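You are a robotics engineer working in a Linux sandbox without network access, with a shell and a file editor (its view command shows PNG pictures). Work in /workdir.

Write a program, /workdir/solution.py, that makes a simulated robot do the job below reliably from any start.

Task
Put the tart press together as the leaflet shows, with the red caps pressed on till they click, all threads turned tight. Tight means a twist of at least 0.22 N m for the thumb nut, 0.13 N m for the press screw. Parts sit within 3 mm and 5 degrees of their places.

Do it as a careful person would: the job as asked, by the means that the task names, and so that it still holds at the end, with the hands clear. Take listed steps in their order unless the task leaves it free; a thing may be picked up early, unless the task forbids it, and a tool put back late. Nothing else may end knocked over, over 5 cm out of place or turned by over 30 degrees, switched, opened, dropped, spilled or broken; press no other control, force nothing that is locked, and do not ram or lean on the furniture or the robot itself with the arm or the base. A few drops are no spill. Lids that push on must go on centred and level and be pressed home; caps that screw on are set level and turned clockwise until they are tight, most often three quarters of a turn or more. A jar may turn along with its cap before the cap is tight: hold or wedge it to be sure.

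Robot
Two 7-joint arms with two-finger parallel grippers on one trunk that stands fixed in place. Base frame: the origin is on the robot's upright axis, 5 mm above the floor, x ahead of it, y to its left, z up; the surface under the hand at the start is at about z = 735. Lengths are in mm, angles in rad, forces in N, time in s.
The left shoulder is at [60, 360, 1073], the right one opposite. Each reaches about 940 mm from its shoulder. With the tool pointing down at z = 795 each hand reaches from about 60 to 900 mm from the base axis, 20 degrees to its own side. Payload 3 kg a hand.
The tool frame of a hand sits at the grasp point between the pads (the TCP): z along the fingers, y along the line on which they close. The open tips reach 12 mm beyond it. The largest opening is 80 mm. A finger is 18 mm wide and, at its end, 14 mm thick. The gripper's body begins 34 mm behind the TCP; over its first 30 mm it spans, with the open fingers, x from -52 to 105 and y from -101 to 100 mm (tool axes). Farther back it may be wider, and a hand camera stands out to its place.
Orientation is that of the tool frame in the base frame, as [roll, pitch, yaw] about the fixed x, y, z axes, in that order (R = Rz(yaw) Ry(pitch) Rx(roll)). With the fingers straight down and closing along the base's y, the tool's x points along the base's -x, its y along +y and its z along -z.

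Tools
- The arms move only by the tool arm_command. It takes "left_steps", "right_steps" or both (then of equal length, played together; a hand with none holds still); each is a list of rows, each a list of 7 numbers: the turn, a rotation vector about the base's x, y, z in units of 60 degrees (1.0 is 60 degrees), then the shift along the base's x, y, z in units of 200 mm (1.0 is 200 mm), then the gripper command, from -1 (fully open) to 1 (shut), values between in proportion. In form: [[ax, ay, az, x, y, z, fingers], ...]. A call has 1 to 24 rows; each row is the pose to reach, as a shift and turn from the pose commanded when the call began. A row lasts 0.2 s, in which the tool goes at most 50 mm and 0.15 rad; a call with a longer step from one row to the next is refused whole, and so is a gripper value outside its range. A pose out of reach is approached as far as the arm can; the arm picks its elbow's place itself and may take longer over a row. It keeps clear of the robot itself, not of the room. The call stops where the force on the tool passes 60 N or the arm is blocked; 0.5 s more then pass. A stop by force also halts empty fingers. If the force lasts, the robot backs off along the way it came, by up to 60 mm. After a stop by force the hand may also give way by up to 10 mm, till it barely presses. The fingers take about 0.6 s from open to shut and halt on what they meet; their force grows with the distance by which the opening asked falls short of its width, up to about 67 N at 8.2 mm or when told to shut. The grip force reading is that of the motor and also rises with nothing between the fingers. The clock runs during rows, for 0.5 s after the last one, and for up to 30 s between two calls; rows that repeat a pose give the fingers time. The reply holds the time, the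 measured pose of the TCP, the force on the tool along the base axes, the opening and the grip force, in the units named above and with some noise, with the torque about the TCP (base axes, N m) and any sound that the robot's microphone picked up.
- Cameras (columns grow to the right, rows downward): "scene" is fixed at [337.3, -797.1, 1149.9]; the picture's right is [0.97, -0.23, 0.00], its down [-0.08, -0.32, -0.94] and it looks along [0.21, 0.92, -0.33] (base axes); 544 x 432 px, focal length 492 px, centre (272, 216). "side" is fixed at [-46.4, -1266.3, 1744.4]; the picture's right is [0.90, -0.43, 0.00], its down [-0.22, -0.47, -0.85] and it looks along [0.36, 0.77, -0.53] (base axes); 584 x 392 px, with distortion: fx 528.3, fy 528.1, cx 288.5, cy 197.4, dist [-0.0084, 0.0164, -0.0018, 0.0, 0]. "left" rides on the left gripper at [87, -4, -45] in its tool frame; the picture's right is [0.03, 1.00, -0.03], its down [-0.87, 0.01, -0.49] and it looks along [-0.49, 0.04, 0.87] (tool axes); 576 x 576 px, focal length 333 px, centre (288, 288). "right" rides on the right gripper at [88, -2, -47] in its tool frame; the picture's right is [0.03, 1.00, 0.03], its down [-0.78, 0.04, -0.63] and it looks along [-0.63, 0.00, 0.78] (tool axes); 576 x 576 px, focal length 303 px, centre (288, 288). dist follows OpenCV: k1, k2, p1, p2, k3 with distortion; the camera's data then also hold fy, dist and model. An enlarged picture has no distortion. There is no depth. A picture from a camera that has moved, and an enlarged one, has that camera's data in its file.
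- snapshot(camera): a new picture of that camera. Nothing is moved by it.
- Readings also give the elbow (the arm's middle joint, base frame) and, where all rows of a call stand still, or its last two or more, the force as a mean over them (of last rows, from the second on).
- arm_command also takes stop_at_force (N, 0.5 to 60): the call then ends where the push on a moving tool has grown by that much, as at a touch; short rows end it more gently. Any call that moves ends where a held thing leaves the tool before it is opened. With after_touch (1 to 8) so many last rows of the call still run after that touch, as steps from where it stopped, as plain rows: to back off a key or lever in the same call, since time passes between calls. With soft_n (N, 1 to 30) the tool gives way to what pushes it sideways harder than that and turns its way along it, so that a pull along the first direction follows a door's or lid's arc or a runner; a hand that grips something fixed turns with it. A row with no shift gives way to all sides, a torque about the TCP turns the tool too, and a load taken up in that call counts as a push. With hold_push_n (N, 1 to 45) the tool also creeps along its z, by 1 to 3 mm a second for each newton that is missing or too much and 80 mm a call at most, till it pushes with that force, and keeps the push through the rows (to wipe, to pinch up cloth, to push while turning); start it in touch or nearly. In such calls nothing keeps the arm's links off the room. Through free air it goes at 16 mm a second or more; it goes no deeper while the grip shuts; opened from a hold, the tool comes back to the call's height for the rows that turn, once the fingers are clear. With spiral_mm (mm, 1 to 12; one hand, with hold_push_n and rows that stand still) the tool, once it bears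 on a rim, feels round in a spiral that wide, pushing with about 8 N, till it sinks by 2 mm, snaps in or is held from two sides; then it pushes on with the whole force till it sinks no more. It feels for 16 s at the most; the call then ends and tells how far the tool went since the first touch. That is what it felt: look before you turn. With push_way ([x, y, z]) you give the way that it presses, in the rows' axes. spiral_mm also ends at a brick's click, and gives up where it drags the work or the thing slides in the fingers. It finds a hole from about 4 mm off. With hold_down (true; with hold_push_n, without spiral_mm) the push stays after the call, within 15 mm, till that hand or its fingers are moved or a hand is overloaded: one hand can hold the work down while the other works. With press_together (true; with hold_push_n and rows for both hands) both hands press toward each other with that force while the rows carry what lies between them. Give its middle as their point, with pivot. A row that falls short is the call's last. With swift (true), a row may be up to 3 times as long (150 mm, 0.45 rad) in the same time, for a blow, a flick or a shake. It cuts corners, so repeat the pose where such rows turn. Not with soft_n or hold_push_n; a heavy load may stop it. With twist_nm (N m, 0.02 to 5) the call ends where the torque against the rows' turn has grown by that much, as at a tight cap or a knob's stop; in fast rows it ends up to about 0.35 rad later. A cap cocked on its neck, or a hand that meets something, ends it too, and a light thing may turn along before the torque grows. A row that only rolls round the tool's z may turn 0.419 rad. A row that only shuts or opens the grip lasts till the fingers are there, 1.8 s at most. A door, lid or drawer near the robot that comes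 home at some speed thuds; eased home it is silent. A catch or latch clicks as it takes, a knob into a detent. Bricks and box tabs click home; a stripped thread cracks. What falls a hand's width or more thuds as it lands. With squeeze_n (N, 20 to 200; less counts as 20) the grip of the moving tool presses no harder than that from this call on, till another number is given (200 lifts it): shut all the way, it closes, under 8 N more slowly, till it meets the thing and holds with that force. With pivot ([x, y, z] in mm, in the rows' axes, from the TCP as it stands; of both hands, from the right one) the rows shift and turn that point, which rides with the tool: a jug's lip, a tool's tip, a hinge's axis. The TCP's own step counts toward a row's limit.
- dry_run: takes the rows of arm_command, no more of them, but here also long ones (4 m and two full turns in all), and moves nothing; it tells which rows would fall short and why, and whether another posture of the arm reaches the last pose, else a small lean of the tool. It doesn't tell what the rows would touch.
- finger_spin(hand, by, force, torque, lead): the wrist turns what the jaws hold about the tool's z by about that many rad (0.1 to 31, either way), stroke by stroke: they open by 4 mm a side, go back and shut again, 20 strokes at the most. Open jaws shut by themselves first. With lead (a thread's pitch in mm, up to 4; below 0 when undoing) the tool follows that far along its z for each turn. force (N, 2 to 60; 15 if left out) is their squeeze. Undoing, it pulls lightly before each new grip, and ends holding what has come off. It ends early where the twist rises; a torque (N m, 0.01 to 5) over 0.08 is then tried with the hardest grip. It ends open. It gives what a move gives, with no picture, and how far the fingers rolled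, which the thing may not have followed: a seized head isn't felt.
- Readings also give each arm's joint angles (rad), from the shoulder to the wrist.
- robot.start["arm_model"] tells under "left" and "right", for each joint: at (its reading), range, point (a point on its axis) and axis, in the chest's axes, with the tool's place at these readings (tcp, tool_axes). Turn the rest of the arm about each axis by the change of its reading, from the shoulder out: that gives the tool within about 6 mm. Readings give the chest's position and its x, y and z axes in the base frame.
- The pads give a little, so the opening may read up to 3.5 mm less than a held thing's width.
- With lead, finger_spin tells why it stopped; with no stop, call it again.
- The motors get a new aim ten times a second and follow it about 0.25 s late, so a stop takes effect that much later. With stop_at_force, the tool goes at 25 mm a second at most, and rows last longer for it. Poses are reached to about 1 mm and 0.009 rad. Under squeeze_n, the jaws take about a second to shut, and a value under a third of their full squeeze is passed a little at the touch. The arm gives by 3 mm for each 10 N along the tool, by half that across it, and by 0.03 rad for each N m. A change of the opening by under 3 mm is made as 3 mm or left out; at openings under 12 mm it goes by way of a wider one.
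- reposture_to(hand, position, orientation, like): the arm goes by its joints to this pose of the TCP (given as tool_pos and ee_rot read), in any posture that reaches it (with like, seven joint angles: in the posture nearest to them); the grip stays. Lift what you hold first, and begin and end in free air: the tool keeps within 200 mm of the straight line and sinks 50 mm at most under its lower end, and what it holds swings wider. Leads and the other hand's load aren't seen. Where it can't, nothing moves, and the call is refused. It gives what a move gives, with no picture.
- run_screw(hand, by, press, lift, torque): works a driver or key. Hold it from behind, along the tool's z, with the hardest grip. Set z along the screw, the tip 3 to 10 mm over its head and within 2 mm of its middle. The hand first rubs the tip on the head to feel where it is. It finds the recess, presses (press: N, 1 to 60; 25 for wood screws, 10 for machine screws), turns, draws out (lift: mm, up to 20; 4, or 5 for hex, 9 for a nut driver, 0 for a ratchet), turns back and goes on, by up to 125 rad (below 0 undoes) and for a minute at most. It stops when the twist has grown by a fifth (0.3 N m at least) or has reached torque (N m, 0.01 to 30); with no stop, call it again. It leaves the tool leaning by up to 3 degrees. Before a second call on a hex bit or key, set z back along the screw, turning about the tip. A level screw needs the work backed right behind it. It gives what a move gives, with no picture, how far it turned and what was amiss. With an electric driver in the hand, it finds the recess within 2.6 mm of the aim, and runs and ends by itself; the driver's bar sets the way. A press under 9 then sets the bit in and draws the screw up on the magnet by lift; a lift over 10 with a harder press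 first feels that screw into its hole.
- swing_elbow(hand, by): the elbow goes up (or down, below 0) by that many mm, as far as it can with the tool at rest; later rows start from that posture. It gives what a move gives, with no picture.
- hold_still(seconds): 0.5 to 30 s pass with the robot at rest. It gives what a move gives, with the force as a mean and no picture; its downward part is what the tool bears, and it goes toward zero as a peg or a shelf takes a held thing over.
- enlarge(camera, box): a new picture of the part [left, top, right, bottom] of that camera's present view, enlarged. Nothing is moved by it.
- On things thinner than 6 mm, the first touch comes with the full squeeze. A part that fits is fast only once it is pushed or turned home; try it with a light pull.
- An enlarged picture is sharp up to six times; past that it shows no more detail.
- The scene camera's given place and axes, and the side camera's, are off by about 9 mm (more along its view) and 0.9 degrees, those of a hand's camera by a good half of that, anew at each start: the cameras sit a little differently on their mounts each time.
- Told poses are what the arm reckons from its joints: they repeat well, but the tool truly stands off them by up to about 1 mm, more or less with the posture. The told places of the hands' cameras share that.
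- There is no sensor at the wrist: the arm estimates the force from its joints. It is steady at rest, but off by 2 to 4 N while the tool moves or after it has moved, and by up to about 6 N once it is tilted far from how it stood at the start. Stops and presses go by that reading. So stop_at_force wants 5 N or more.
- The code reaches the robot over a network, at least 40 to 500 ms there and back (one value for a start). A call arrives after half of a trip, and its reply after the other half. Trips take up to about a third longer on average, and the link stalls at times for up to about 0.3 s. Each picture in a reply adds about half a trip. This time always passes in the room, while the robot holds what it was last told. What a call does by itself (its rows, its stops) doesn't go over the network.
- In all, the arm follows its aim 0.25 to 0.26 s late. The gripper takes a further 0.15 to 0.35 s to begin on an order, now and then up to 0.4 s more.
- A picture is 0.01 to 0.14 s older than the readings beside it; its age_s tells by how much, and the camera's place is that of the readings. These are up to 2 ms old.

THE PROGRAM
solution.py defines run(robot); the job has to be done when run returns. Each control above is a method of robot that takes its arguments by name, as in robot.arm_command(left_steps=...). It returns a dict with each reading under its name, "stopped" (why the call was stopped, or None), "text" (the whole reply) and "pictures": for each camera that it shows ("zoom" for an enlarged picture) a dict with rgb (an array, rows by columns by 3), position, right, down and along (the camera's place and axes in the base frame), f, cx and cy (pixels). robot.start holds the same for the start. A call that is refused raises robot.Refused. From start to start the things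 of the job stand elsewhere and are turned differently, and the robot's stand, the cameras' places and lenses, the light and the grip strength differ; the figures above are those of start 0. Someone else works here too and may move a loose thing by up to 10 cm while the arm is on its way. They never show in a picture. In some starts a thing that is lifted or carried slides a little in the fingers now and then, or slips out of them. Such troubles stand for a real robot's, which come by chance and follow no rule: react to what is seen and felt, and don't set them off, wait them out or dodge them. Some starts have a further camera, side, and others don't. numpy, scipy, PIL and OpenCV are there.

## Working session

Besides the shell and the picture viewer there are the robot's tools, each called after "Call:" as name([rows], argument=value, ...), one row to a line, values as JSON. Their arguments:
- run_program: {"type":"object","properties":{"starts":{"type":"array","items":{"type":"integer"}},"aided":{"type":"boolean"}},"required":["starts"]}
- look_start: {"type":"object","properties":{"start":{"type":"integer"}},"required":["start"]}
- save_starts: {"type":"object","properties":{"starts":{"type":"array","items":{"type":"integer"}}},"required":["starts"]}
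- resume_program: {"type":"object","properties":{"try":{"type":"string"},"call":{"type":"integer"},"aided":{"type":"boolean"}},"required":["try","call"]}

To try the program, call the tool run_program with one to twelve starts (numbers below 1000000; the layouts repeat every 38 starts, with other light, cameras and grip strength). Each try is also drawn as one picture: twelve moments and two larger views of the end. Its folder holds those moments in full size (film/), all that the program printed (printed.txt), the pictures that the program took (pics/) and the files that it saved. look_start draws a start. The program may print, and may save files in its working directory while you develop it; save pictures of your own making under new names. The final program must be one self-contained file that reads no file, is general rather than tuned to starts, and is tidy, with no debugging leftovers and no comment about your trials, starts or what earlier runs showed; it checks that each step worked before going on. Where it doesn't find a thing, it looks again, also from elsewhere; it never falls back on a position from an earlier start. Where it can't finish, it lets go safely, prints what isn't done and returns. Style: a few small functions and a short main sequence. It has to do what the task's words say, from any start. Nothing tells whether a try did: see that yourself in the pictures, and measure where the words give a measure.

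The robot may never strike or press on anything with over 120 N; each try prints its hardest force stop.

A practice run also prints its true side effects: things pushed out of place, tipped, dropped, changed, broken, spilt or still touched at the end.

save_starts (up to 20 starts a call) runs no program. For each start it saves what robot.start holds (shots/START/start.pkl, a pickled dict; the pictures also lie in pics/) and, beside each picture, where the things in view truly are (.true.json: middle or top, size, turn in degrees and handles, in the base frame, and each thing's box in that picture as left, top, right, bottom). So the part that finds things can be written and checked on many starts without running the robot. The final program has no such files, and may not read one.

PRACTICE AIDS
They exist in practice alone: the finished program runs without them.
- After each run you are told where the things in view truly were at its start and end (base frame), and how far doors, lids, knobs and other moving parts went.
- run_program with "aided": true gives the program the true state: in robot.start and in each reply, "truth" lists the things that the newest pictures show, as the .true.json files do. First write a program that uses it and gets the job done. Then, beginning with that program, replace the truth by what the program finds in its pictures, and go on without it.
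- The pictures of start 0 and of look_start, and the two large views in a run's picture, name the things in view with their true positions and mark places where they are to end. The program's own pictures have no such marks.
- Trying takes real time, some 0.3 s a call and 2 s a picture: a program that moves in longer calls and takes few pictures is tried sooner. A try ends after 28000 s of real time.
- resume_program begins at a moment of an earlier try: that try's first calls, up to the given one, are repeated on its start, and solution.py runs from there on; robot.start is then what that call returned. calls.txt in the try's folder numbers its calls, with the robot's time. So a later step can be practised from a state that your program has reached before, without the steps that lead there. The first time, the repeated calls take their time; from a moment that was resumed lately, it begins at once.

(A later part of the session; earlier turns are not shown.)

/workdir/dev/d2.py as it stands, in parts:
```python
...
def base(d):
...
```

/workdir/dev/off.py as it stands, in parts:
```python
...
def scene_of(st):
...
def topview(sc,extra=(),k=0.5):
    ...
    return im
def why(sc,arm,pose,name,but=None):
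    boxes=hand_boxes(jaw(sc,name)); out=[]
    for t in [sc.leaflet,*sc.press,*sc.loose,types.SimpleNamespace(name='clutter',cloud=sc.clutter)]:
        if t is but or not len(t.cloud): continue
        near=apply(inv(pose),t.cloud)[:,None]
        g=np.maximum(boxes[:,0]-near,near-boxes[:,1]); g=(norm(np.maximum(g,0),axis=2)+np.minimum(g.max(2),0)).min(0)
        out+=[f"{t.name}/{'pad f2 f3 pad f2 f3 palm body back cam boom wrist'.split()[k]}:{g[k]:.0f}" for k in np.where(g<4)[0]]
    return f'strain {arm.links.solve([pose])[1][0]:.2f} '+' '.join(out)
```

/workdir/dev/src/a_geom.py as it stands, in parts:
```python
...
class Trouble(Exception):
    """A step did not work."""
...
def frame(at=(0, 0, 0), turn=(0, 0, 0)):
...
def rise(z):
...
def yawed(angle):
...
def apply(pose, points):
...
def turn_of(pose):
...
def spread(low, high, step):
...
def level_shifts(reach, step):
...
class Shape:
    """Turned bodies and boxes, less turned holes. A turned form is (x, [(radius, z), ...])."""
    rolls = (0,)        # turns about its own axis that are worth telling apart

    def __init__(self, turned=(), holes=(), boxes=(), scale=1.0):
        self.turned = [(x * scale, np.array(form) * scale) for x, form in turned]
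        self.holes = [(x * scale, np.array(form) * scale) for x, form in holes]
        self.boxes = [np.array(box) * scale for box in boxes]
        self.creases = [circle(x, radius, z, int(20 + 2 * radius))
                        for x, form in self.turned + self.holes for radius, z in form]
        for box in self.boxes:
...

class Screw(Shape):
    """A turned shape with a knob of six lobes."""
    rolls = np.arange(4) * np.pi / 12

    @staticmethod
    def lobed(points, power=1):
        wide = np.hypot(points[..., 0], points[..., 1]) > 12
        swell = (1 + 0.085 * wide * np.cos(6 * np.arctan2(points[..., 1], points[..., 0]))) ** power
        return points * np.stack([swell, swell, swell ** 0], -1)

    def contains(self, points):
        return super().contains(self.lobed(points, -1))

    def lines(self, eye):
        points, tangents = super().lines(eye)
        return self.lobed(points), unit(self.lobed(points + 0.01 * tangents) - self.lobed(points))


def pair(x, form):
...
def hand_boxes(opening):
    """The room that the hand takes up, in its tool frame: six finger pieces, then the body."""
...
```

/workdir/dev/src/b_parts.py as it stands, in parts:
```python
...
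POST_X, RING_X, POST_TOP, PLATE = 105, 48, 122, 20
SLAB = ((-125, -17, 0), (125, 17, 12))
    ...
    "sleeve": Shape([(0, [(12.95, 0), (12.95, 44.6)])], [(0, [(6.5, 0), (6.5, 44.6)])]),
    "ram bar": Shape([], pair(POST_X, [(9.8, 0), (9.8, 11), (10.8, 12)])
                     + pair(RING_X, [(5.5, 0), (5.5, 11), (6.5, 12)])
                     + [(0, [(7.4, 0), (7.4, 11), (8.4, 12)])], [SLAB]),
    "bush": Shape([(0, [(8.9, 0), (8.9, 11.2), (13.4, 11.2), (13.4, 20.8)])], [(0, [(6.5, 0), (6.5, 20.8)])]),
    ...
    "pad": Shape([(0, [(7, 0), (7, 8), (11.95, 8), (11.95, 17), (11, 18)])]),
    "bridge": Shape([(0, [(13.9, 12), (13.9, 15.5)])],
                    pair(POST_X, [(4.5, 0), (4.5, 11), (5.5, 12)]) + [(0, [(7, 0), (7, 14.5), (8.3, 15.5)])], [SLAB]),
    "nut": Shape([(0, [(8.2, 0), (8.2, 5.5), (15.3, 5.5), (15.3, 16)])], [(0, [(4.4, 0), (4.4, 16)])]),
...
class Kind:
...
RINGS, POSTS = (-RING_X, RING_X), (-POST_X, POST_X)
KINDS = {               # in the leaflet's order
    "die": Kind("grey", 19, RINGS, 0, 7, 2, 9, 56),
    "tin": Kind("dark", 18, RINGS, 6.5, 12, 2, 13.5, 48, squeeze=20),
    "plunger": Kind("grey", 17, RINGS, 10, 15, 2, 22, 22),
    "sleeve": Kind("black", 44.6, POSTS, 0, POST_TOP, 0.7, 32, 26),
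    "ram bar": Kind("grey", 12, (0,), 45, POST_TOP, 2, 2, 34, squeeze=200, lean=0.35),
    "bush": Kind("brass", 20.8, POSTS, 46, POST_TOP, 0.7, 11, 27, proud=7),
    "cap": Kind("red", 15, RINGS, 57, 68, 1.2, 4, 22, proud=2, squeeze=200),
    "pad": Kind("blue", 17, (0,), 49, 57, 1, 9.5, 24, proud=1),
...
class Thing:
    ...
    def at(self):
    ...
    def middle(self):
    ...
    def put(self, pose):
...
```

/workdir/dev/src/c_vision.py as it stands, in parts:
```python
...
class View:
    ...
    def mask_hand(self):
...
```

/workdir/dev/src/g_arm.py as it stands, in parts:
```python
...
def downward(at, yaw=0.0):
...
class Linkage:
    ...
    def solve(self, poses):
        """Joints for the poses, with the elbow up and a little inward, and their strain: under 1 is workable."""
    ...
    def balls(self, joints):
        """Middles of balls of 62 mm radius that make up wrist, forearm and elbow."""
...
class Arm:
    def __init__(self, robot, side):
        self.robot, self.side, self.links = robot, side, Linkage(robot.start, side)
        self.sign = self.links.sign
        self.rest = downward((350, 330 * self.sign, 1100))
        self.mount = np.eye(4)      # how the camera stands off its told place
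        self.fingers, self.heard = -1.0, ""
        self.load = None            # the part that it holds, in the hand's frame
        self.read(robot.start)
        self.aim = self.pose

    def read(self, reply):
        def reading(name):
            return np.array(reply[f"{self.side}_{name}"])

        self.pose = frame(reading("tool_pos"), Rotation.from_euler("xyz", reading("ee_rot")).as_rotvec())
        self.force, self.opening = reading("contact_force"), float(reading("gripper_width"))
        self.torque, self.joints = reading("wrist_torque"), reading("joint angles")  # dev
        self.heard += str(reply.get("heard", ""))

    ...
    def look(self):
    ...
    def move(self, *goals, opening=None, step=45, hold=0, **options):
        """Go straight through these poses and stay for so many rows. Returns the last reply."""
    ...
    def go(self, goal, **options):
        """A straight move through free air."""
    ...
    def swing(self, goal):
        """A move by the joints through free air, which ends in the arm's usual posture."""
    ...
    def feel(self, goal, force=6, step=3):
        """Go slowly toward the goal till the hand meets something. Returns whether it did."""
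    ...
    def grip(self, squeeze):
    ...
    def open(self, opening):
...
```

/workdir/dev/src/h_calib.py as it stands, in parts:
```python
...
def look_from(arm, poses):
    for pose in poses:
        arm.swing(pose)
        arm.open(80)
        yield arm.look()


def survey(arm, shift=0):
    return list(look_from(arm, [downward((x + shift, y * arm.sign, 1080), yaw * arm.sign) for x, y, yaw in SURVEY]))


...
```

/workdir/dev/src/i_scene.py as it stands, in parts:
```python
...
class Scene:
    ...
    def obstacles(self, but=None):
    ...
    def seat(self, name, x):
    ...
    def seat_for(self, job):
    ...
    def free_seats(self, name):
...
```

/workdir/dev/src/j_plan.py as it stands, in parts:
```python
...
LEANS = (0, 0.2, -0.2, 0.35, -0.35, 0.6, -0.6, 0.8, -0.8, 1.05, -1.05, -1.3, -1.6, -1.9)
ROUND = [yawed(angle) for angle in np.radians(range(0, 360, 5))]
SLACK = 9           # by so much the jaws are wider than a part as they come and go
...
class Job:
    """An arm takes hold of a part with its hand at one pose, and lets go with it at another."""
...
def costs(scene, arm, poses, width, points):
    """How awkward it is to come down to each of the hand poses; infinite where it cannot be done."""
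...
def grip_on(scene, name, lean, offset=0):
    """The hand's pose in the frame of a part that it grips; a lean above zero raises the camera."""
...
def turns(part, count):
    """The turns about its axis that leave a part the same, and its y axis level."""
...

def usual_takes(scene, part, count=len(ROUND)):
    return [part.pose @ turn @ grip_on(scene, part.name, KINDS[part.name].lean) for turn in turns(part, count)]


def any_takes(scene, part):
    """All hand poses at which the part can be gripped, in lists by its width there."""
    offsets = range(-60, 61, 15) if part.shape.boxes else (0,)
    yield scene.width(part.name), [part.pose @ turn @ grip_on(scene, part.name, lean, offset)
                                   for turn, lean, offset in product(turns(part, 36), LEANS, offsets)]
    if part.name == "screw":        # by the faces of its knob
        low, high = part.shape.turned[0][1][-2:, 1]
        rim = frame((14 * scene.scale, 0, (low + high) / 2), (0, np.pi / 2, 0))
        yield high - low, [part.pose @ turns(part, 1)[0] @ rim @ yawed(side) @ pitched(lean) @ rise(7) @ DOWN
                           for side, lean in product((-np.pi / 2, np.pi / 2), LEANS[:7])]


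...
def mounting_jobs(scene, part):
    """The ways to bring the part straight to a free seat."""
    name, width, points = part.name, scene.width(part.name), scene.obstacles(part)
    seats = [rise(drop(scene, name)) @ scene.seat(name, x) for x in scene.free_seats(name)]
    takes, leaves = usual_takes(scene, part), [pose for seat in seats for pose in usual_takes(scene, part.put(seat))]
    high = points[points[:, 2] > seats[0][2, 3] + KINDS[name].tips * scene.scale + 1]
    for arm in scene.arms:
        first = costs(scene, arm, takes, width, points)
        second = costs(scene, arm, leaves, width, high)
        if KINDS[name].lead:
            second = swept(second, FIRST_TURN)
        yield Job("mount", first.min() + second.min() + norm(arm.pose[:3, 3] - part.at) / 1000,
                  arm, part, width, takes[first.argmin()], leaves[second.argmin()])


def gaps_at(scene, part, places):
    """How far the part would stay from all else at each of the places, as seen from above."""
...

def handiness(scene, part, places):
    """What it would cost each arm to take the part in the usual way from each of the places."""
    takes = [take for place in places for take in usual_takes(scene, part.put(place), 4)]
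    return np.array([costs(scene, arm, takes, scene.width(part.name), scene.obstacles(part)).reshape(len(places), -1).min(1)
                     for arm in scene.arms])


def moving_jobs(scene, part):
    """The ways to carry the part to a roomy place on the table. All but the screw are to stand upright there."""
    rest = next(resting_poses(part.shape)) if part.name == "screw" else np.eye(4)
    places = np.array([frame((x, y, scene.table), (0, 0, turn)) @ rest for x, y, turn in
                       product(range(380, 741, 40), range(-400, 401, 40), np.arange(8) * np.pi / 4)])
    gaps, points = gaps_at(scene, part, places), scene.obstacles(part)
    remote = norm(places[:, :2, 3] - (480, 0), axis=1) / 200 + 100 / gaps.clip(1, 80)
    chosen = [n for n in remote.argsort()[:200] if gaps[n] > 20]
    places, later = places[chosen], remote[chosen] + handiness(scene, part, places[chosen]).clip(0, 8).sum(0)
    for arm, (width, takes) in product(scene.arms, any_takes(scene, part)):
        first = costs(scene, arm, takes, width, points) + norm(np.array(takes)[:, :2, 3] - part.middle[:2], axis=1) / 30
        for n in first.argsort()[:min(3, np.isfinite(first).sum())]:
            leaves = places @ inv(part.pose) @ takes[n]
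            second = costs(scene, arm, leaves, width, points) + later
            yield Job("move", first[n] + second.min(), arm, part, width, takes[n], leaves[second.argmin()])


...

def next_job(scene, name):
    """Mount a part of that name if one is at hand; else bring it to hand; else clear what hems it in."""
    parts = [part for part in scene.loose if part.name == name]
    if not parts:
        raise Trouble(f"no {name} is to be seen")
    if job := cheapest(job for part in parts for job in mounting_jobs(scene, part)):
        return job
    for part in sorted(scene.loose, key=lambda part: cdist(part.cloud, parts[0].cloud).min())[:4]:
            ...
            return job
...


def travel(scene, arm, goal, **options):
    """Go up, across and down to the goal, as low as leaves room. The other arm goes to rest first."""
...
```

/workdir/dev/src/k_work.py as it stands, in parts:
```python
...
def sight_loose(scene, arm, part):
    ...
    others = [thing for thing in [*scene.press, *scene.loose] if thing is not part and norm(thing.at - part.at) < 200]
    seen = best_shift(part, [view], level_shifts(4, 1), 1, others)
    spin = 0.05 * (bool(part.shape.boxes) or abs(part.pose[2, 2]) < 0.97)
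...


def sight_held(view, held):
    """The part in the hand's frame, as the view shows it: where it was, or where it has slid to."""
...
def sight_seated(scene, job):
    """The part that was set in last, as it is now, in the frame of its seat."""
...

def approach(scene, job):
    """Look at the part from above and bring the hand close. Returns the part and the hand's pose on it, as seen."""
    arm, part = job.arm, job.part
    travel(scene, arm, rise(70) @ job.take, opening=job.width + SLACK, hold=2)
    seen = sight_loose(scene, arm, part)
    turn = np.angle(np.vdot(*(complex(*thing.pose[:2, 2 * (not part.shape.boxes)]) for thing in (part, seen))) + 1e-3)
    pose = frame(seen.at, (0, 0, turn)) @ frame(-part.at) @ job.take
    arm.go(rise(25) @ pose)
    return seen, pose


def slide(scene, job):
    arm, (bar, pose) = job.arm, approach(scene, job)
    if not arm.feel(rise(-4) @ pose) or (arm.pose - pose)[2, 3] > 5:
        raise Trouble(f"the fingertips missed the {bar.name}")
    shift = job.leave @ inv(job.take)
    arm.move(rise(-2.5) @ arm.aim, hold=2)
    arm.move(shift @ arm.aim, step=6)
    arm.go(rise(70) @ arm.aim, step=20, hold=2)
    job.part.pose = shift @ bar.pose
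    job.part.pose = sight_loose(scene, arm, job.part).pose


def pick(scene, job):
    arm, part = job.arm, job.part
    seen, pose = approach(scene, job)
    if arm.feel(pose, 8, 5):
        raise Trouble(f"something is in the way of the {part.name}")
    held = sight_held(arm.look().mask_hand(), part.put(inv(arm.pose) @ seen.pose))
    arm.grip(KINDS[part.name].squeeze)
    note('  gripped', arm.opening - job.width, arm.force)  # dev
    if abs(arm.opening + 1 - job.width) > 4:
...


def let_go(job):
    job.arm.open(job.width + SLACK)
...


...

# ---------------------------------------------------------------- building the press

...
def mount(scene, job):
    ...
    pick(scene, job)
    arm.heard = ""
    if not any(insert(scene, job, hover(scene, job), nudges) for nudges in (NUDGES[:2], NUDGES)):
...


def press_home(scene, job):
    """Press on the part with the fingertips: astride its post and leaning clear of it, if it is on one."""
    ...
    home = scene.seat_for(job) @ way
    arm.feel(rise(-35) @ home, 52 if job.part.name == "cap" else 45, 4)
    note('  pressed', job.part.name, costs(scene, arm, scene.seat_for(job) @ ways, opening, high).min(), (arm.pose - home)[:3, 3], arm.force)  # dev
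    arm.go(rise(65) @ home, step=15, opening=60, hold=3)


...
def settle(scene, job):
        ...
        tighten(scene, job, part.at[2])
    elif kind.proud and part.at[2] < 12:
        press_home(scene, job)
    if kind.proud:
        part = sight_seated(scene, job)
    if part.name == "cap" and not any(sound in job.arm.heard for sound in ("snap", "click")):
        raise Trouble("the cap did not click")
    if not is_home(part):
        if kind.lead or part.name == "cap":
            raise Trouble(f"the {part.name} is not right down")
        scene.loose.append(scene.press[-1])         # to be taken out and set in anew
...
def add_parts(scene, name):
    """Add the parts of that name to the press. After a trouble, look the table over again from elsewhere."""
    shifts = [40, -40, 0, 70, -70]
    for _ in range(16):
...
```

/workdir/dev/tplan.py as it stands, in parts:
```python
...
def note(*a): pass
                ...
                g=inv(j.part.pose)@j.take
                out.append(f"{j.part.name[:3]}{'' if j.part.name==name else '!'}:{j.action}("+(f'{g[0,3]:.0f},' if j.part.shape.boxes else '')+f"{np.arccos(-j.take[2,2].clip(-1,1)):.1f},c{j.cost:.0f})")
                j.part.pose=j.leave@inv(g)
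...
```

```bash
cd /workdir
rm dev/exp.py; python3 - <<'E'
p='dev/src/j_plan.py'; s=open(p).read()
a=s.index('def usual_takes'); b=s.index('    if part.name == "screw":        # by the faces')
s=s[:a]+'''def takes_on(scene, part, count, leans=None, offsets=(0,)):
    """Hand poses for gripping the part, from so many sides; at its usual lean unless others are given."""
    return [part.pose @ turn @ grip_on(scene, part.name, lean, offset) for turn, lean, offset in
            product(turns(part, count), leans or [KINDS[part.name].lean], offsets if part.shape.boxes else [0])]


def any_takes(scene, part):
    """All hand poses at which the part can be lifted, in lists by its width there."""
    yield scene.width(part.name), takes_on(scene, part, 36, LEANS, range(-30, 31, 15))
'''+s[b:]
s=s.replace('''    takes, leaves = usual_takes(scene, part), [pose for seat in seats for pose in usual_takes(scene, part.put(seat))]
''','''    takes = takes_on(scene, part, len(ROUND))
    leaves = [pose for seat in seats for pose in takes_on(scene, part.put(seat), len(ROUND))]
''')
a=s.index('def handiness'); b=s.index('def moving_jobs')
s=s[:a]+'''def handiness(scene, part, places, offsets=(0,)):
    """What it would cost each arm to take the part in the usual way from each of the places."""
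    takes = [take for place in places for take in takes_on(scene, part.put(place), 4, offsets=offsets)]
    return np.array([costs(scene, arm, takes, scene.width(part.name), scene.obstacles(part)).reshape(len(places), -1).min(1)
                     for arm in scene.arms])


def shifting_jobs(scene, action, part, width, takes, paths, later):
    """The jobs that lead the part along one of these paths of poses; later is what it costs to go on from there."""
    points = scene.obstacles(part)
    for arm in scene.arms:
        first = costs(scene, arm, takes, width, points) + norm(np.array(takes)[:, :2, 3] - part.middle[:2], axis=1) / 50
        for n in first.argsort()[:min(3, np.isfinite(first).sum())]:
            hands = paths @ inv(part.pose) @ takes[n]
            second = costs(scene, arm, hands.reshape(-1, 4, 4), width, points).reshape(len(paths), -1).max(1) + later
            yield Job(action, first[n] + second.min(), arm, part, width, takes[n], hands[second.argmin(), -1])


'''+s[b:]
a=s.index('    gaps, points = gaps_at(scene, part, places)'); b=s.index('def next_job')
s=s[:a]+'''    gaps = gaps_at(scene, part, places)
    remote = norm(places[:, :2, 3] - (480, 0), axis=1) / 200 + 100 / gaps.clip(1, 80)
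    chosen = [n for n in remote.argsort() if gaps[n] > 20 and norm(places[n, :3, 3] - part.at) > 60][:200]
    later = remote[chosen] + handiness(scene, part, places[chosen]).clip(0, 8).sum(0)
    for width, takes in any_takes(scene, part):
        yield from shifting_jobs(scene, "move", part, width, takes, places[chosen, None], later)


def sliding_jobs(scene, bar):
    """The ways to slide a bar to a handier place: dragged by some part of it, or pushed along from one end."""
    def jobs(width, takes, slides, offsets, extra):
        paths = np.array([[frame(shift * share) @ bar.pose @ yawed(turn * share) for share in np.linspace(0, 1, 9)]
                          for shift, turn in [(np.zeros(3), 0), *slides]])
        gaps = gaps_at(scene, bar, paths.reshape(-1, 4, 4)).reshape(len(paths), -1)
        free = gaps.min(1) >= min(gaps[0, 0] - 1, 6)
        ends = paths[free, -1]
        later = (handiness(scene, bar, ends, offsets).min(0).clip(0, 15) + 30 / gaps[free, -1].clip(5, 25)
                 + norm(ends[:, :3, 3] - bar.at, axis=1) / 100)
        if chosen := [n for n in later.argsort()[:8] if later[n] < later[0] - 1]:
            yield from shifting_jobs(scene, "slide", bar, width, takes, paths[free][chosen, ::2], later[chosen] + extra)

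    half, skew = SLAB[1][0] * scene.scale, np.arctan(np.tan(turn_of(scene.base.pose @ inv(bar.pose))[2])).clip(-0.4, 0.4)
    yield from jobs(scene.width(bar.name), takes_on(scene, bar, 2, LEANS[:9], spread(8 - half, half - 8, 10)),
                    product(level_shifts(90, 15), (0, skew)), (0,), 0)
    for end in (-1, 1):
        takes = [bar.pose @ frame((end * (half + 24), 0, 0), (0, 0, side)) @ grip_on(scene, bar.name, lean)
                 for side, lean in product((-np.pi / 2, np.pi / 2), LEANS[:7])]
        yield from jobs(0, takes, [(-end * way * bar.pose[:3, 0], 0) for way in range(10, 121, 10)], (0, end * (8 - half)), 6)


'''+s[b:]
open(p,'w').write(s)

p='dev/src/a_geom.py'; s=open(p).read()
s=s.replace('''class Screw(Shape):''','''class Bar(Shape):
    rolls = (0, -0.03, 0.03)


class Screw(Shape):''')
s=s.replace("# turns about its own axis that are worth telling apart","# turns about its upright axis that are worth a try in a fit")
open(p,'w').write(s)
p='dev/src/b_parts.py'; s=open(p).read()
s=s.replace('''    "ram bar": Shape([], pair(POST_X, [(9.8, 0), (9.8, 11), (10.8, 12)])
                     + pair(RING_X, [(5.5, 0), (5.5, 11), (6.5, 12)])
                     + [(0,''','''    "ram bar": Bar([], pair(POST_X, [(9.8, 0), (9.8, 11), (10.8, 12)])
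                   + pair(RING_X, [(5.5, 0), (5.5, 11), (6.5, 12)])
                   + [(0,''').replace('''    "bridge": Shape([(0, [(13.9, 12), (13.9, 15.5)])],
                    pair''','''    "bridge": Bar([(0, [(13.9, 12), (13.9, 15.5)])],
                  pair''')
s=s.replace('Kind("red", 15, RINGS, 57,','Kind("red", 15, RINGS, 57.5,').replace('Kind("dark", 18, RINGS, 6.5,','Kind("dark", 18, RINGS, 6.2,')
open(p,'w').write(s)

p='dev/src/h_calib.py'; s=open(p).read()
s=s.replace('''    for pose in poses:
        arm.swing(pose)
        arm.open(80)
        yield arm.look()
''','''    for pose in poses:
        with suppress(Trouble):
            arm.swing(pose)
        arm.open(80)
        yield arm.look()
''').replace("downward((x + shift, y * arm.sign, 1080)","downward((x - abs(shift) / 2, y * arm.sign + shift, 1080)")
open(p,'w').write(s)

p='dev/src/k_work.py'; s=open(p).read()
s=s.replace("level_shifts(4, 1), 1, others)","level_shifts(7, 1), 1, others)")
a=s.index('def slide('); b=s.index('def pick(')
s=s[:a]+s[b:]
a=s.index('def approach('); b=s.index('def let_go(')
s=s[:a]+'''def approach(scene, job):
    """Look at the part from above and lower the open hand to it. Returns the part as seen."""
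    arm, part = job.arm, job.part
    travel(scene, arm, rise(70) @ job.take, opening=job.width + SLACK, hold=2)
    seen = sight_loose(scene, arm, part)
    turn = np.angle(np.vdot(*(complex(*thing.pose[:2, 2 * (not part.shape.boxes)]) for thing in (part, seen))) + 1e-3)
    pose = frame(seen.at, (0, 0, turn)) @ frame(-part.at) @ job.take
    arm.go(rise(25) @ pose)
    if arm.feel(pose, 8, 5) and (arm.pose - pose)[2, 3] > 1.5:
        raise Trouble(f"something is in the way of the {part.name}")
    return seen


def take_hold(scene, job):
    """Grip the part. Returns it in the hand's frame."""
    arm, seen = job.arm, approach(scene, job)
    held = sight_held(arm.look().mask_hand(), seen.put(inv(arm.pose) @ seen.pose))
    arm.grip(KINDS[held.name].squeeze)
    note('  gripped', arm.opening - job.width, arm.force)  # dev
    if abs(arm.opening + 1 - job.width) > 4:
        raise Trouble(f"the fingers missed the {held.name}")
    return held


def pick(scene, job):
    job.arm.load = take_hold(scene, job)
    scene.loose.remove(job.part)
    job.arm.go(rise(40) @ job.arm.aim, step=20)


'''+s[b:]
s=s.replace('''# ---------------------------------------------------------------- building''','''def slide(scene, job):
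    arm, shift = job.arm, job.leave @ inv(job.take)
    if job.width:
        take_hold(scene, job)
    else:                           # a finger's back comes up to the bar's end
        approach(scene, job)
        arm.open(2 * SLACK)
    arm.move(shift @ arm.aim, step=5, stop_at_force=20)
    note('  slid', (arm.pose - job.leave)[:3, 3], arm.force)  # dev
    let_go(job)
    job.part.pose = shift @ job.part.pose
    job.part.pose = sight_loose(scene, arm, job.part).pose


# ---------------------------------------------------------------- building''')
s=s.replace("def press_home(scene, job):","def press_home(scene, job, forces):")
s=s.replace('''    arm.feel(rise(-35) @ home, 52 if job.part.name == "cap" else 45, 4)
    note('  pressed', job.part.name, costs(scene, arm, scene.seat_for(job) @ ways, opening, high).min(), (arm.pose - home)[:3, 3], arm.force)  # dev
''','''    arm.go(rise(14) @ home, step=15)
    for force in forces:
        arm.feel(rise(-30) @ home, force, 1.2)
        note('  pressed', job.part.name, force, (arm.pose - home)[:3, 3], arm.force)  # dev
        if arm.clicked:
            break
''')
s=s.replace('''    elif kind.proud and part.at[2] < 12:
        press_home(scene, job)
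    if kind.proud:
        part = sight_seated(scene, job)
    if part.name == "cap" and not any(sound in job.arm.heard for sound in ("snap", "click")):
''','''        part = sight_seated(scene, job)
    elif kind.proud and part.at[2] < 12:
        press_home(scene, job, (35, 45, 52) if part.name == "cap" else (30,))
        part = sight_seated(scene, job)
    if part.name == "cap" and not job.arm.clicked:
''')
s=s.replace('arm.heard = ""','arm.clicked = False').replace("shifts = [40, -40, 0, 70, -70]","shifts = [-25, 25, 0, -50, 10]")
open(p,'w').write(s)
p='dev/src/g_arm.py'; s=open(p).read()
s=s.replace('''self.fingers, self.heard = -1.0, ""''','self.fingers, self.clicked = -1.0, False').replace('''self.heard += str(reply.get("heard", ""))''','''self.clicked |= any(sound in str(reply.get("heard")) for sound in ("snap", "click"))''')
open(p,'w').write(s)
p='dev/tplan.py'; s=open(p).read()
s=s.replace("{j.action}(","{j.action if j.width else 'push'}(")
open(p,'w').write(s)
E
dev/build.sh; export OMP_NUM_THREADS=1 OPENBLAS_NUM_THREADS=1; (python3 dev/tplan.py $(seq 0 13) > /tmp/p1.txt 2>&1 &  python3 dev/tplan.py $(seq 14 27) > /tmp/p2.txt 2>&1; wait); cat /tmp/p1.txt /tmp/p2.txt | cut -c1-330
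```

```text
1447 solution.py
Still running in the background as job /tmp/bash_jobs.1000/d53e759d0e5b (pid 5587).
```

```bash
cat /tmp/p1.txt /tmp/p2.txt | cut -c1-260
```

```text
0: ram:slide(111,0.3,c10) nut:move(0.2,c5) scr:move(0.0,c8) 36s
1: ram bar:c9 cap:move(0.3,c6) scr:move(0.3,c8) 21s
2: tin:move(0.3,c8) bri:slide(88,0.2,c7) 27s
3: ram:slide(93,0.2,c9) nut:move(0.6,c7) screw:NONE 30s
4: tin:move(0.2,c7) ram:push(-146,0.0,c14) ram:slide(115,0.2,c8) bus:move(0.2,c6) cap:move(0.2,c7) bri:slide(-105,0.2,c9) nut:move(0.2,c6) 68s
5: sle:move(0.4,c6) ram bar:c8 bri:slide(-113,0.8,c14) 29s
6: die:move(0.2,c7) ram:push(-141,0.2,c15) ram:slide(112,0.3,c7) scr:move(0.0,c8) 33s
7: bri:slide(64,0.2,c6) scr:move(0.3,c8) 25s
8: ram:push(143,0.2,c14) ram:slide(-74,0.2,c7) bri:slide(115,0.6,c11) nut:move(0.2,c6) scr:move(0.4,c9) 52s
9: die:move(0.2,c6) ram:slide(52,0.4,c8) bri:slide(114,0.8,c11) 33s
10: ram:push(-148,0.0,c15) ram:slide(116,0.0,c9) bus:move(0.2,c9) cap:move(0.2,c7) nut:move(0.2,c6) nut:move(0.2,c7) scr:move(0.0,c8) 85s
11: sle:move(0.0,c6) bri:slide(-92,0.3,c7) scr:move(0.3,c8) 24s
12: ram:slide(89,0.2,c8) bri:push(139,0.2,c14) bri:slide(-99,0.2,c7) 50s
13: ram:push(-147,0.0,c14) ram:slide(117,0.3,c11) bri:slide(119,0.6,c8) scr:move(0.3,c8) 43s
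14: ram:push(-148,0.0,c15) ram:slide(98,0.2,c9) bri:slide(-108,0.2,c7) 39s
15: ram:slide(1,0.2,c8) bri:slide(-98,0.2,c7) nut:move(0.4,c6) 51s
16: ram:push(-141,0.2,c14) ram:slide(111,0.3,c8) bri:slide(113,0.6,c8) scr:move(0.0,c8) 39s
17: ram:push(-142,0.2,c14) ram:slide(111,0.2,c8) bri:move(31,0.2,c13) scr:move(0.3,c8) 54s
18: cap:move(0.2,c6) bri:push(-141,0.2,c14) bri:slide(81,0.3,c7) scr:move(0.3,c8) 32s
19: ram:slide(18,0.2,c11) bri:slide(71,0.3,c7) nut:move(0.2,c6) scr:move(0.3,c9) 46s
20: ram:push(-148,0.2,c19) ram:slide(59,0.2,c6) bri:slide(116,0.0,c7) scr:move(0.0,c8) 54s
21: ram:push(-140,0.0,c14) ram:slide(111,0.4,c8) bush:c9 bri:slide(-60,0.2,c6) nut:move(0.2,c6) scr:move(0.3,c8) 54s
22: die:move(0.2,c5) ram:slide(-61,0.2,c7) 26s
23: ram:push(144,0.3,c23) ram:slide(-112,0.0,c21) ram:slide(-112,0.0,c13) scr:move(0.0,c8) 56s
24: tin:move(0.2,c6) plu:move(0.2,c6) ram:slide(111,0.2,c12) bri!:push(142,0.0,c14) bri!:slide(-110,0.0,c7) pad!:move(0.0,c5) bri!:move(0,0.0,c6) nut!:move(0.0,c7) pad!:move(0.0,c7) cap:NONE screw:c8 144s
25: sle:move(0.6,c8) scr!:move(0.0,c8) nut!:move(0.0,c6) nut!:move(0.0,c6) nut!:move(0.0,c7) nut!:move(0.0,c6) nut!:move(0.0,c7) nut!:move(0.0,c6) bridge:NONE 91s
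26: nut!:move(0.2,c6) cap!:move(0.8,c10) pad!:move(0.0,c6) bus!:move(0.0,c7) cap!:move(0.0,c6) nut!:move(0.0,c6) nut!:move(0.0,c6) ram bar:NONE scr!:move(0.3,c8) nut!:move(0.0,c6) nut!:move(0.0,c6) nut!:move(0.0,c6) nut!:move(0.0,c6) nut!:move(0.0,c6) nut!:mov
27: tin:move(0.2,c6) bri:slide(31,0.2,c7) 22s
```

```bash
cd /workdir; cat > /tmp/z.py <<'E'
exec(open('/workdir/dev/off.py').read())
ims=[topview(scene_of(s),k=0.7)[:520] for s in (3,23,24,25,26,1)]
cv2.imwrite('/tmp/a.png',np.vstack([np.hstack(ims[i:i+2]) for i in (0,2,4)])[...,::-1])
E
python3 /tmp/z.py
```

```text
(no output)
```

View /tmp/a.png

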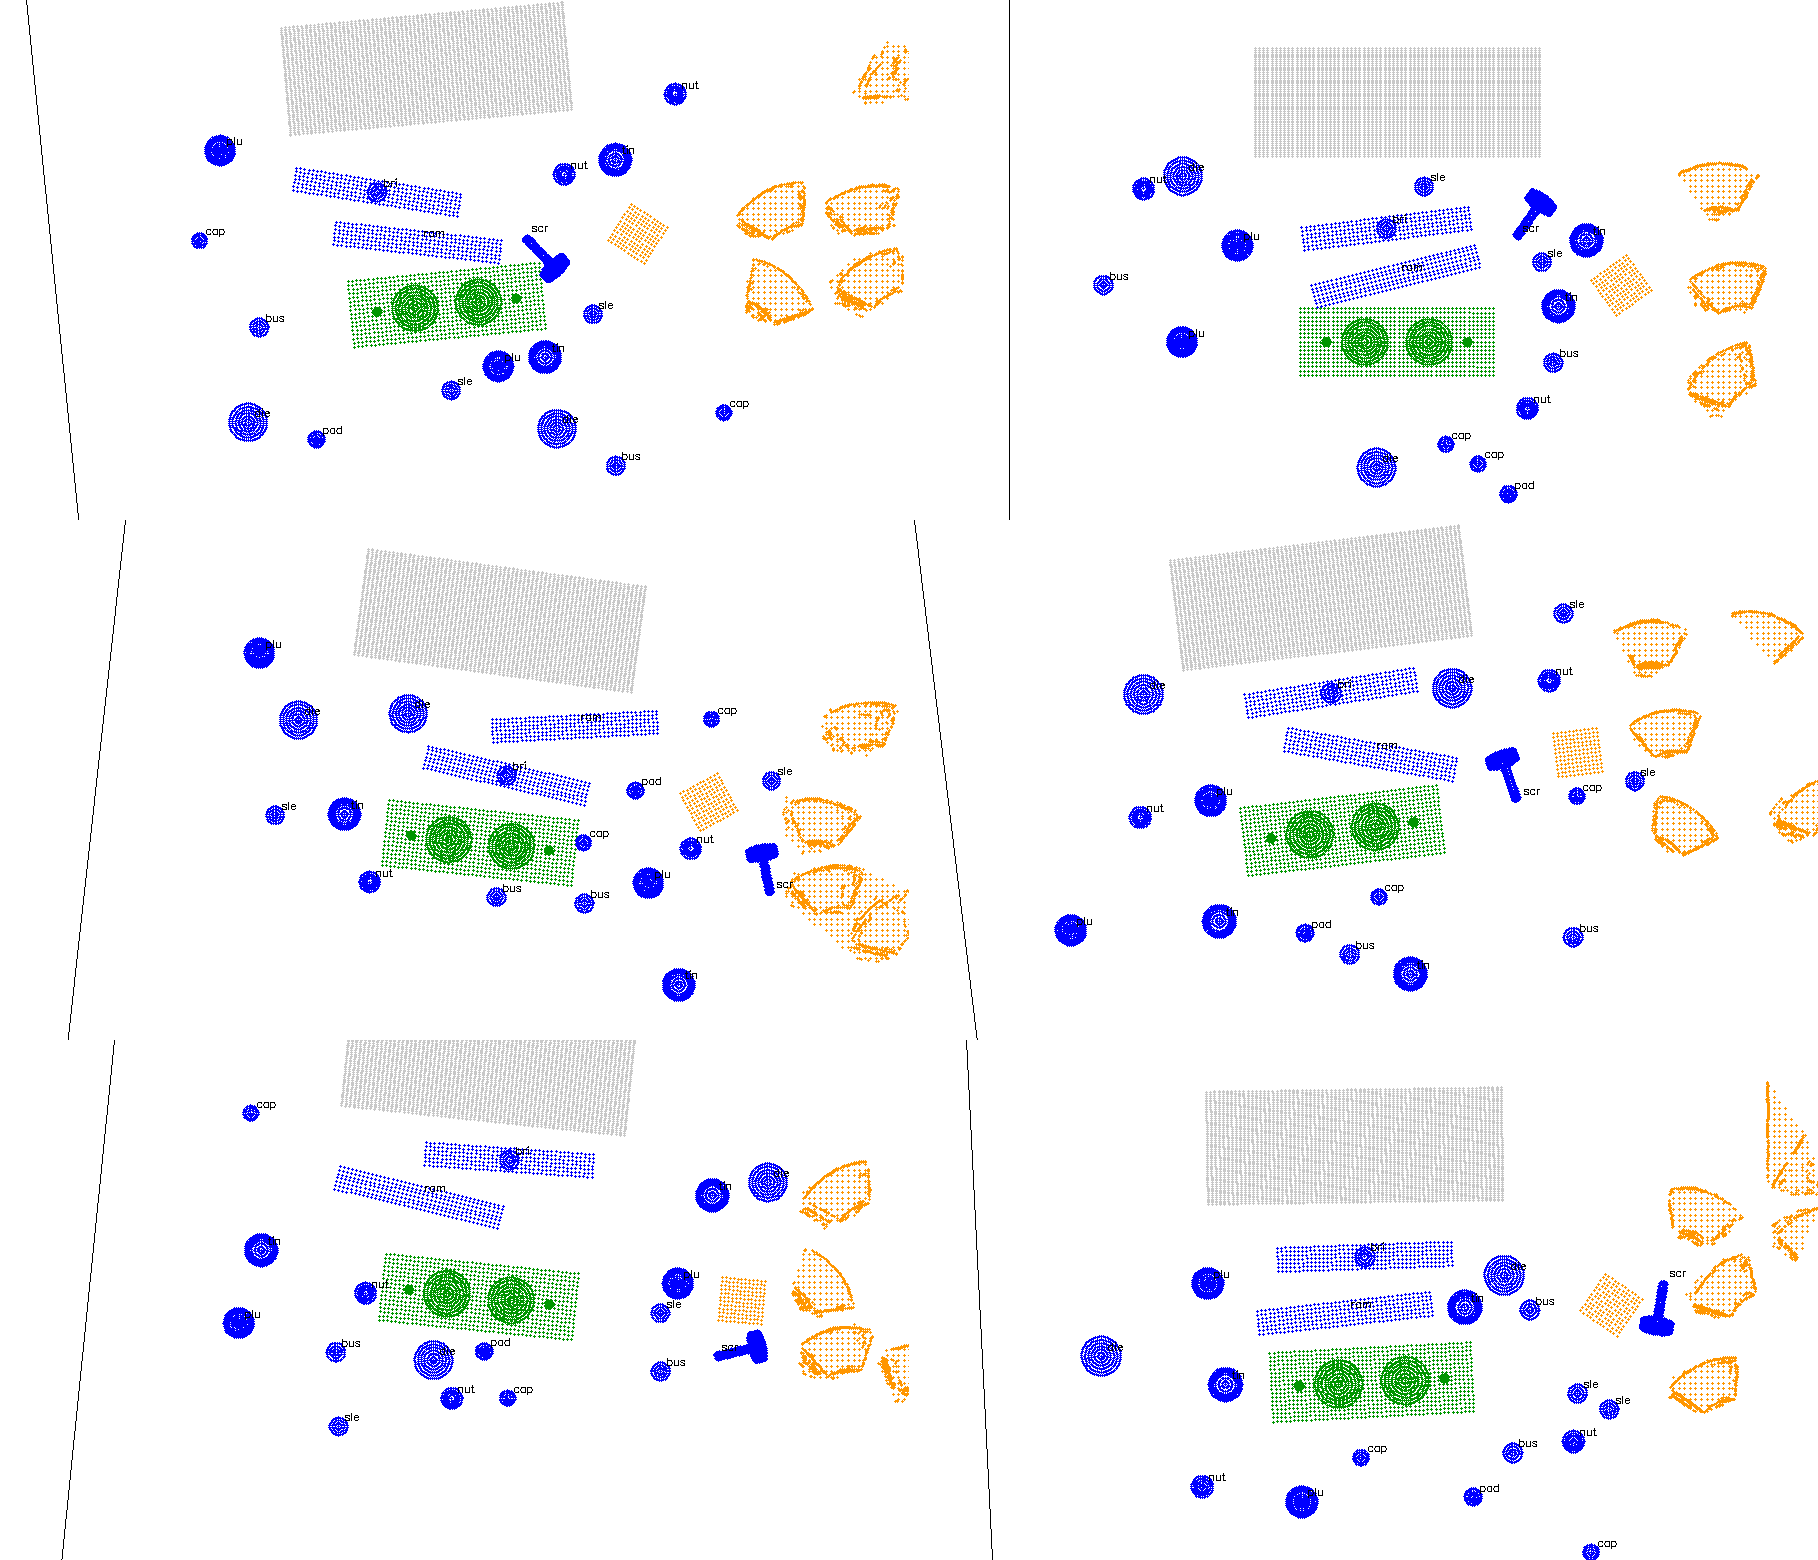

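```bash
cd /workdir; python3 - <<'E'
p='dev/off.py'; s=open(p).read()
s=s.replace("def why(sc,arm,pose,name,but=None):\n    boxes=hand_boxes(jaw(sc,name)); out=[]","def why(sc,arm,pose,width,but=None):\n    boxes=hand_boxes(width+SLACK); out=[]; balls=arm.links.balls(arm.links.solve([pose])[0])[0]")
s=s.replace("        out+=[f\"{t.name}/","        if cdist(balls,t.cloud).min()<66: out.append(f'{t.name}/ball{cdist(balls,t.cloud).min(1).argmin()}:{cdist(balls,t.cloud).min()-62:.0f}')\n        out+=[f\"{t.name}/")
s=s.replace("return f'strain {arm.links.solve([pose])[1][0]:.2f} '","return f'strain {arm.links.solve([pose,rise(120)@pose])[1]} '")
s+='''
def built_to(sc,upto):
    for name in list(KINDS)[:list(KINDS).index(upto)]:
        sc.loose=[p for p in sc.loose if p.name!=name]
        for x in sc.free_seats(name): sc.placed.append(Thing(name,sc.shapes[name],inv(sc.base.pose)@sc.seat(name,x)))
    return sc
'''
open(p,'w').write(s)
E
cat > /tmp/z.py <<'E'
exec(open('/workdir/dev/off.py').read())
def near(sc,n): return min((p for p in sc.loose if p.name==n),key=lambda p:norm(p.at-sc.base.at))
sc=built_to(scene_of(3),'screw'); p=near(sc,'screw'); w,T=list(any_takes(sc,p))[1]
for t in T[::1]: print(3,t[:3,2],why(sc,sc.arms[1],t,w,p)[:150])
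sc=built_to(scene_of(24),'cap'); p=near(sc,'cap'); print(apply(inv(sc.base.pose),p.at))
for a,l in ((0,.2),(0,.35),(np.pi,-.2),(np.pi,-.35)): print(24,a,l,why(sc,sc.arms[1],frame(p.at,turn_of(sc.base.pose))@yawed(a+np.pi*(apply(inv(sc.base.pose),p.at)[0]<0))@grip_on(sc,'cap',l),sc.width('cap'),p))
for st,n in ((25,'bridge'),(26,'ram bar'),(26,'bridge')):
    sc=built_to(scene_of(st),n); p=near(sc,n); print(p.at)
    for t in takes_on(sc,p,2,[0],[-110,0,110]):
        arm=min(sc.arms,key=lambda a:a.links.solve([t])[1][0]); print(st,n,t[:2,3],arm.side,why(sc,arm,t,34,p))
E
python3 /tmp/z.py
```

```text
3 [-0.2  -0.2  -0.96] strain [0. 0.] base/cam:1 base/boom:1 plunger/cam:-5 bush/cam:2 cap/cam:-11 bridge/cam:-16 bridge/boom:-9 nut/cam:-2 nut/boom:-2
3 [-0.34 -0.05 -0.94] strain [0. 0.] base/cam:-9 bridge/cam:-20 bridge/boom:-1 nut/cam:-14 nut/boom:0
3 [-0.06 -0.34 -0.94] strain [0. 0.] base/boom:-2 plunger/cam:-6 ram bar/cam:-13 bush/cam:3 cap/cam:-14 bridge/body:-6 bridge/cam:-1 bridge/boom:-11 bridge/wrist:4 nut/body
3 [-0.43  0.06 -0.9 ] strain [0. 0.] base/cam:-6 bridge/cam:-14 nut/cam:-14
3 [ 0.05 -0.43 -0.9 ] strain [0.12 0.08] base/body:-3 base/boom:-3 base/wrist:3 die/cam:-1 tin/cam:-4 plunger/cam:-6 ram bar/cam:-17 ram bar/boom:1 bush/boom:2 cap/cam:-11 
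3 [-0.56  0.24 -0.79] strain [0.22 0.15] bridge/cam:3 nut/cam:-3
3 [ 0.22 -0.57 -0.79] strain [0.54 0.41] base/body:-24 base/cam:-13 base/boom:-5 base/wrist:-2 die/cam:-14 tin/cam:-12 plunger/cam:-11 plunger/boom:3 sleeve/body:1 ram bar/
3 [-0.2  -0.2  -0.96] strain [0. 0.] bridge/back:-3
3 [-0.06 -0.34 -0.94] strain [0. 0.] base/back:-4 ram bar/back:0 bush/back:-6 bridge/body:-6 bridge/back:-4 bridge/wrist:4 nut/body:2 nut/wrist:-1
3 [-0.34 -0.05 -0.94] strain [0. 0.] 
3 [ 0.05 -0.43 -0.9 ] strain [0. 0.] base/body:-3 base/back:-9 base/wrist:3 sleeve/back:1 ram bar/back:-8 bush/back:-13 bridge/body:-20 bridge/back:0 bridge/wrist:-10 nut/b
3 [-0.43  0.06 -0.9 ] strain [0. 0.] 
3 [ 0.22 -0.57 -0.79] strain [0. 0.] base/body:-24 base/back:-16 base/wrist:-2 sleeve/body:1 sleeve/back:-11 ram bar/palm:-4 ram bar/body:-6 ram bar/back:-16 ram bar/wrist:
3 [-0.56  0.24 -0.79] strain [0.22 0.15] clutter/cam:-9
[-146.4   -15.87  -18.82]
24 0 0.2 strain [0.02 0.52] base/pad:1 base/pad:1 base/cam:3 base/boom:-2 plunger/cam:-3 ram bar/cam:1 bush/cam:2
24 0 0.35 strain [0.   0.07] base/pad:1 base/pad:1 base/cam:-10 base/boom:-1 bush/cam:1
24 3.141592653589793 -0.2 strain [0. 0.] base/pad:1 base/pad:1 base/back:1 ram bar/back:-5 bush/back:-5
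24 3.141592653589793 -0.35 strain [0. 0.] base/pad:1 base/pad:1 ram bar/back:2 bush/back:3
[802.82  76.87 743.53]
25 bridge [819.84 -31.81] left strain [ 61.65 290.31] leaflet/palm:-7 leaflet/body:-8 base/ball4:-26
25 bridge [802.82  76.87] left strain [0.99 1.02] leaflet/palm:-7 leaflet/body:-5
25 bridge [785.8  185.55] left strain [0.68 0.79] leaflet/palm:-7 leaflet/body:-3
25 bridge [785.8  185.55] left strain [0.11 0.  ] leaflet/palm:-7 leaflet/body:-3
25 bridge [802.82  76.87] left strain [0.9  0.62] leaflet/palm:-7 leaflet/body:-5
25 bridge [819.84 -31.81] right strain [131.7   34.88] leaflet/palm:-7 leaflet/body:-8 base/ball2:-33
[824.92  81.56 746.14]
26 ram bar [799.24 -25.4 ] right strain [36.55  6.8 ] 
26 ram bar [824.92  81.56] left strain [57.24 12.22] 
26 ram bar [850.6  188.53] left strain [18.88  1.55] 
26 ram bar [850.6  188.53] left strain [18.89  1.58] 
26 ram bar [824.92  81.56] left strain [57.69 12.34] 
26 ram bar [799.24 -25.4 ] right strain [36.91  6.89] 
[878.48 -47.59 746.14]
26 bridge [ 870.66 -157.31] right strain [ 99.4  168.65] leaflet/palm:-7 leaflet/body:-11
26 bridge [878.48 -47.59] right strain [342.12 359.59] leaflet/palm:-7 leaflet/body:-8
26 bridge [886.31  62.13] left strain [462.05 365.27] leaflet/palm:-7 leaflet/body:-7 base/ball1:-53 plunger/ball0:2 ram bar/ball1:2 bush/ball1:-7 cap/ball0:-6 pad/ball0:-6
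26 bridge [886.31  62.13] left strain [463.37 364.1 ] leaflet/palm:-7 leaflet/body:-7 base/ball1:-53 plunger/ball0:1 ram bar/ball1:2 bush/ball1:-8 cap/ball0:-7 pad/ball0:-7
26 bridge [878.48 -47.59] right strain [392.88 360.4 ] leaflet/palm:-7 leaflet/body:-8
26 bridge [ 870.66 -157.31] right strain [241.02 167.86] leaflet/palm:-7 leaflet/body:-11
```

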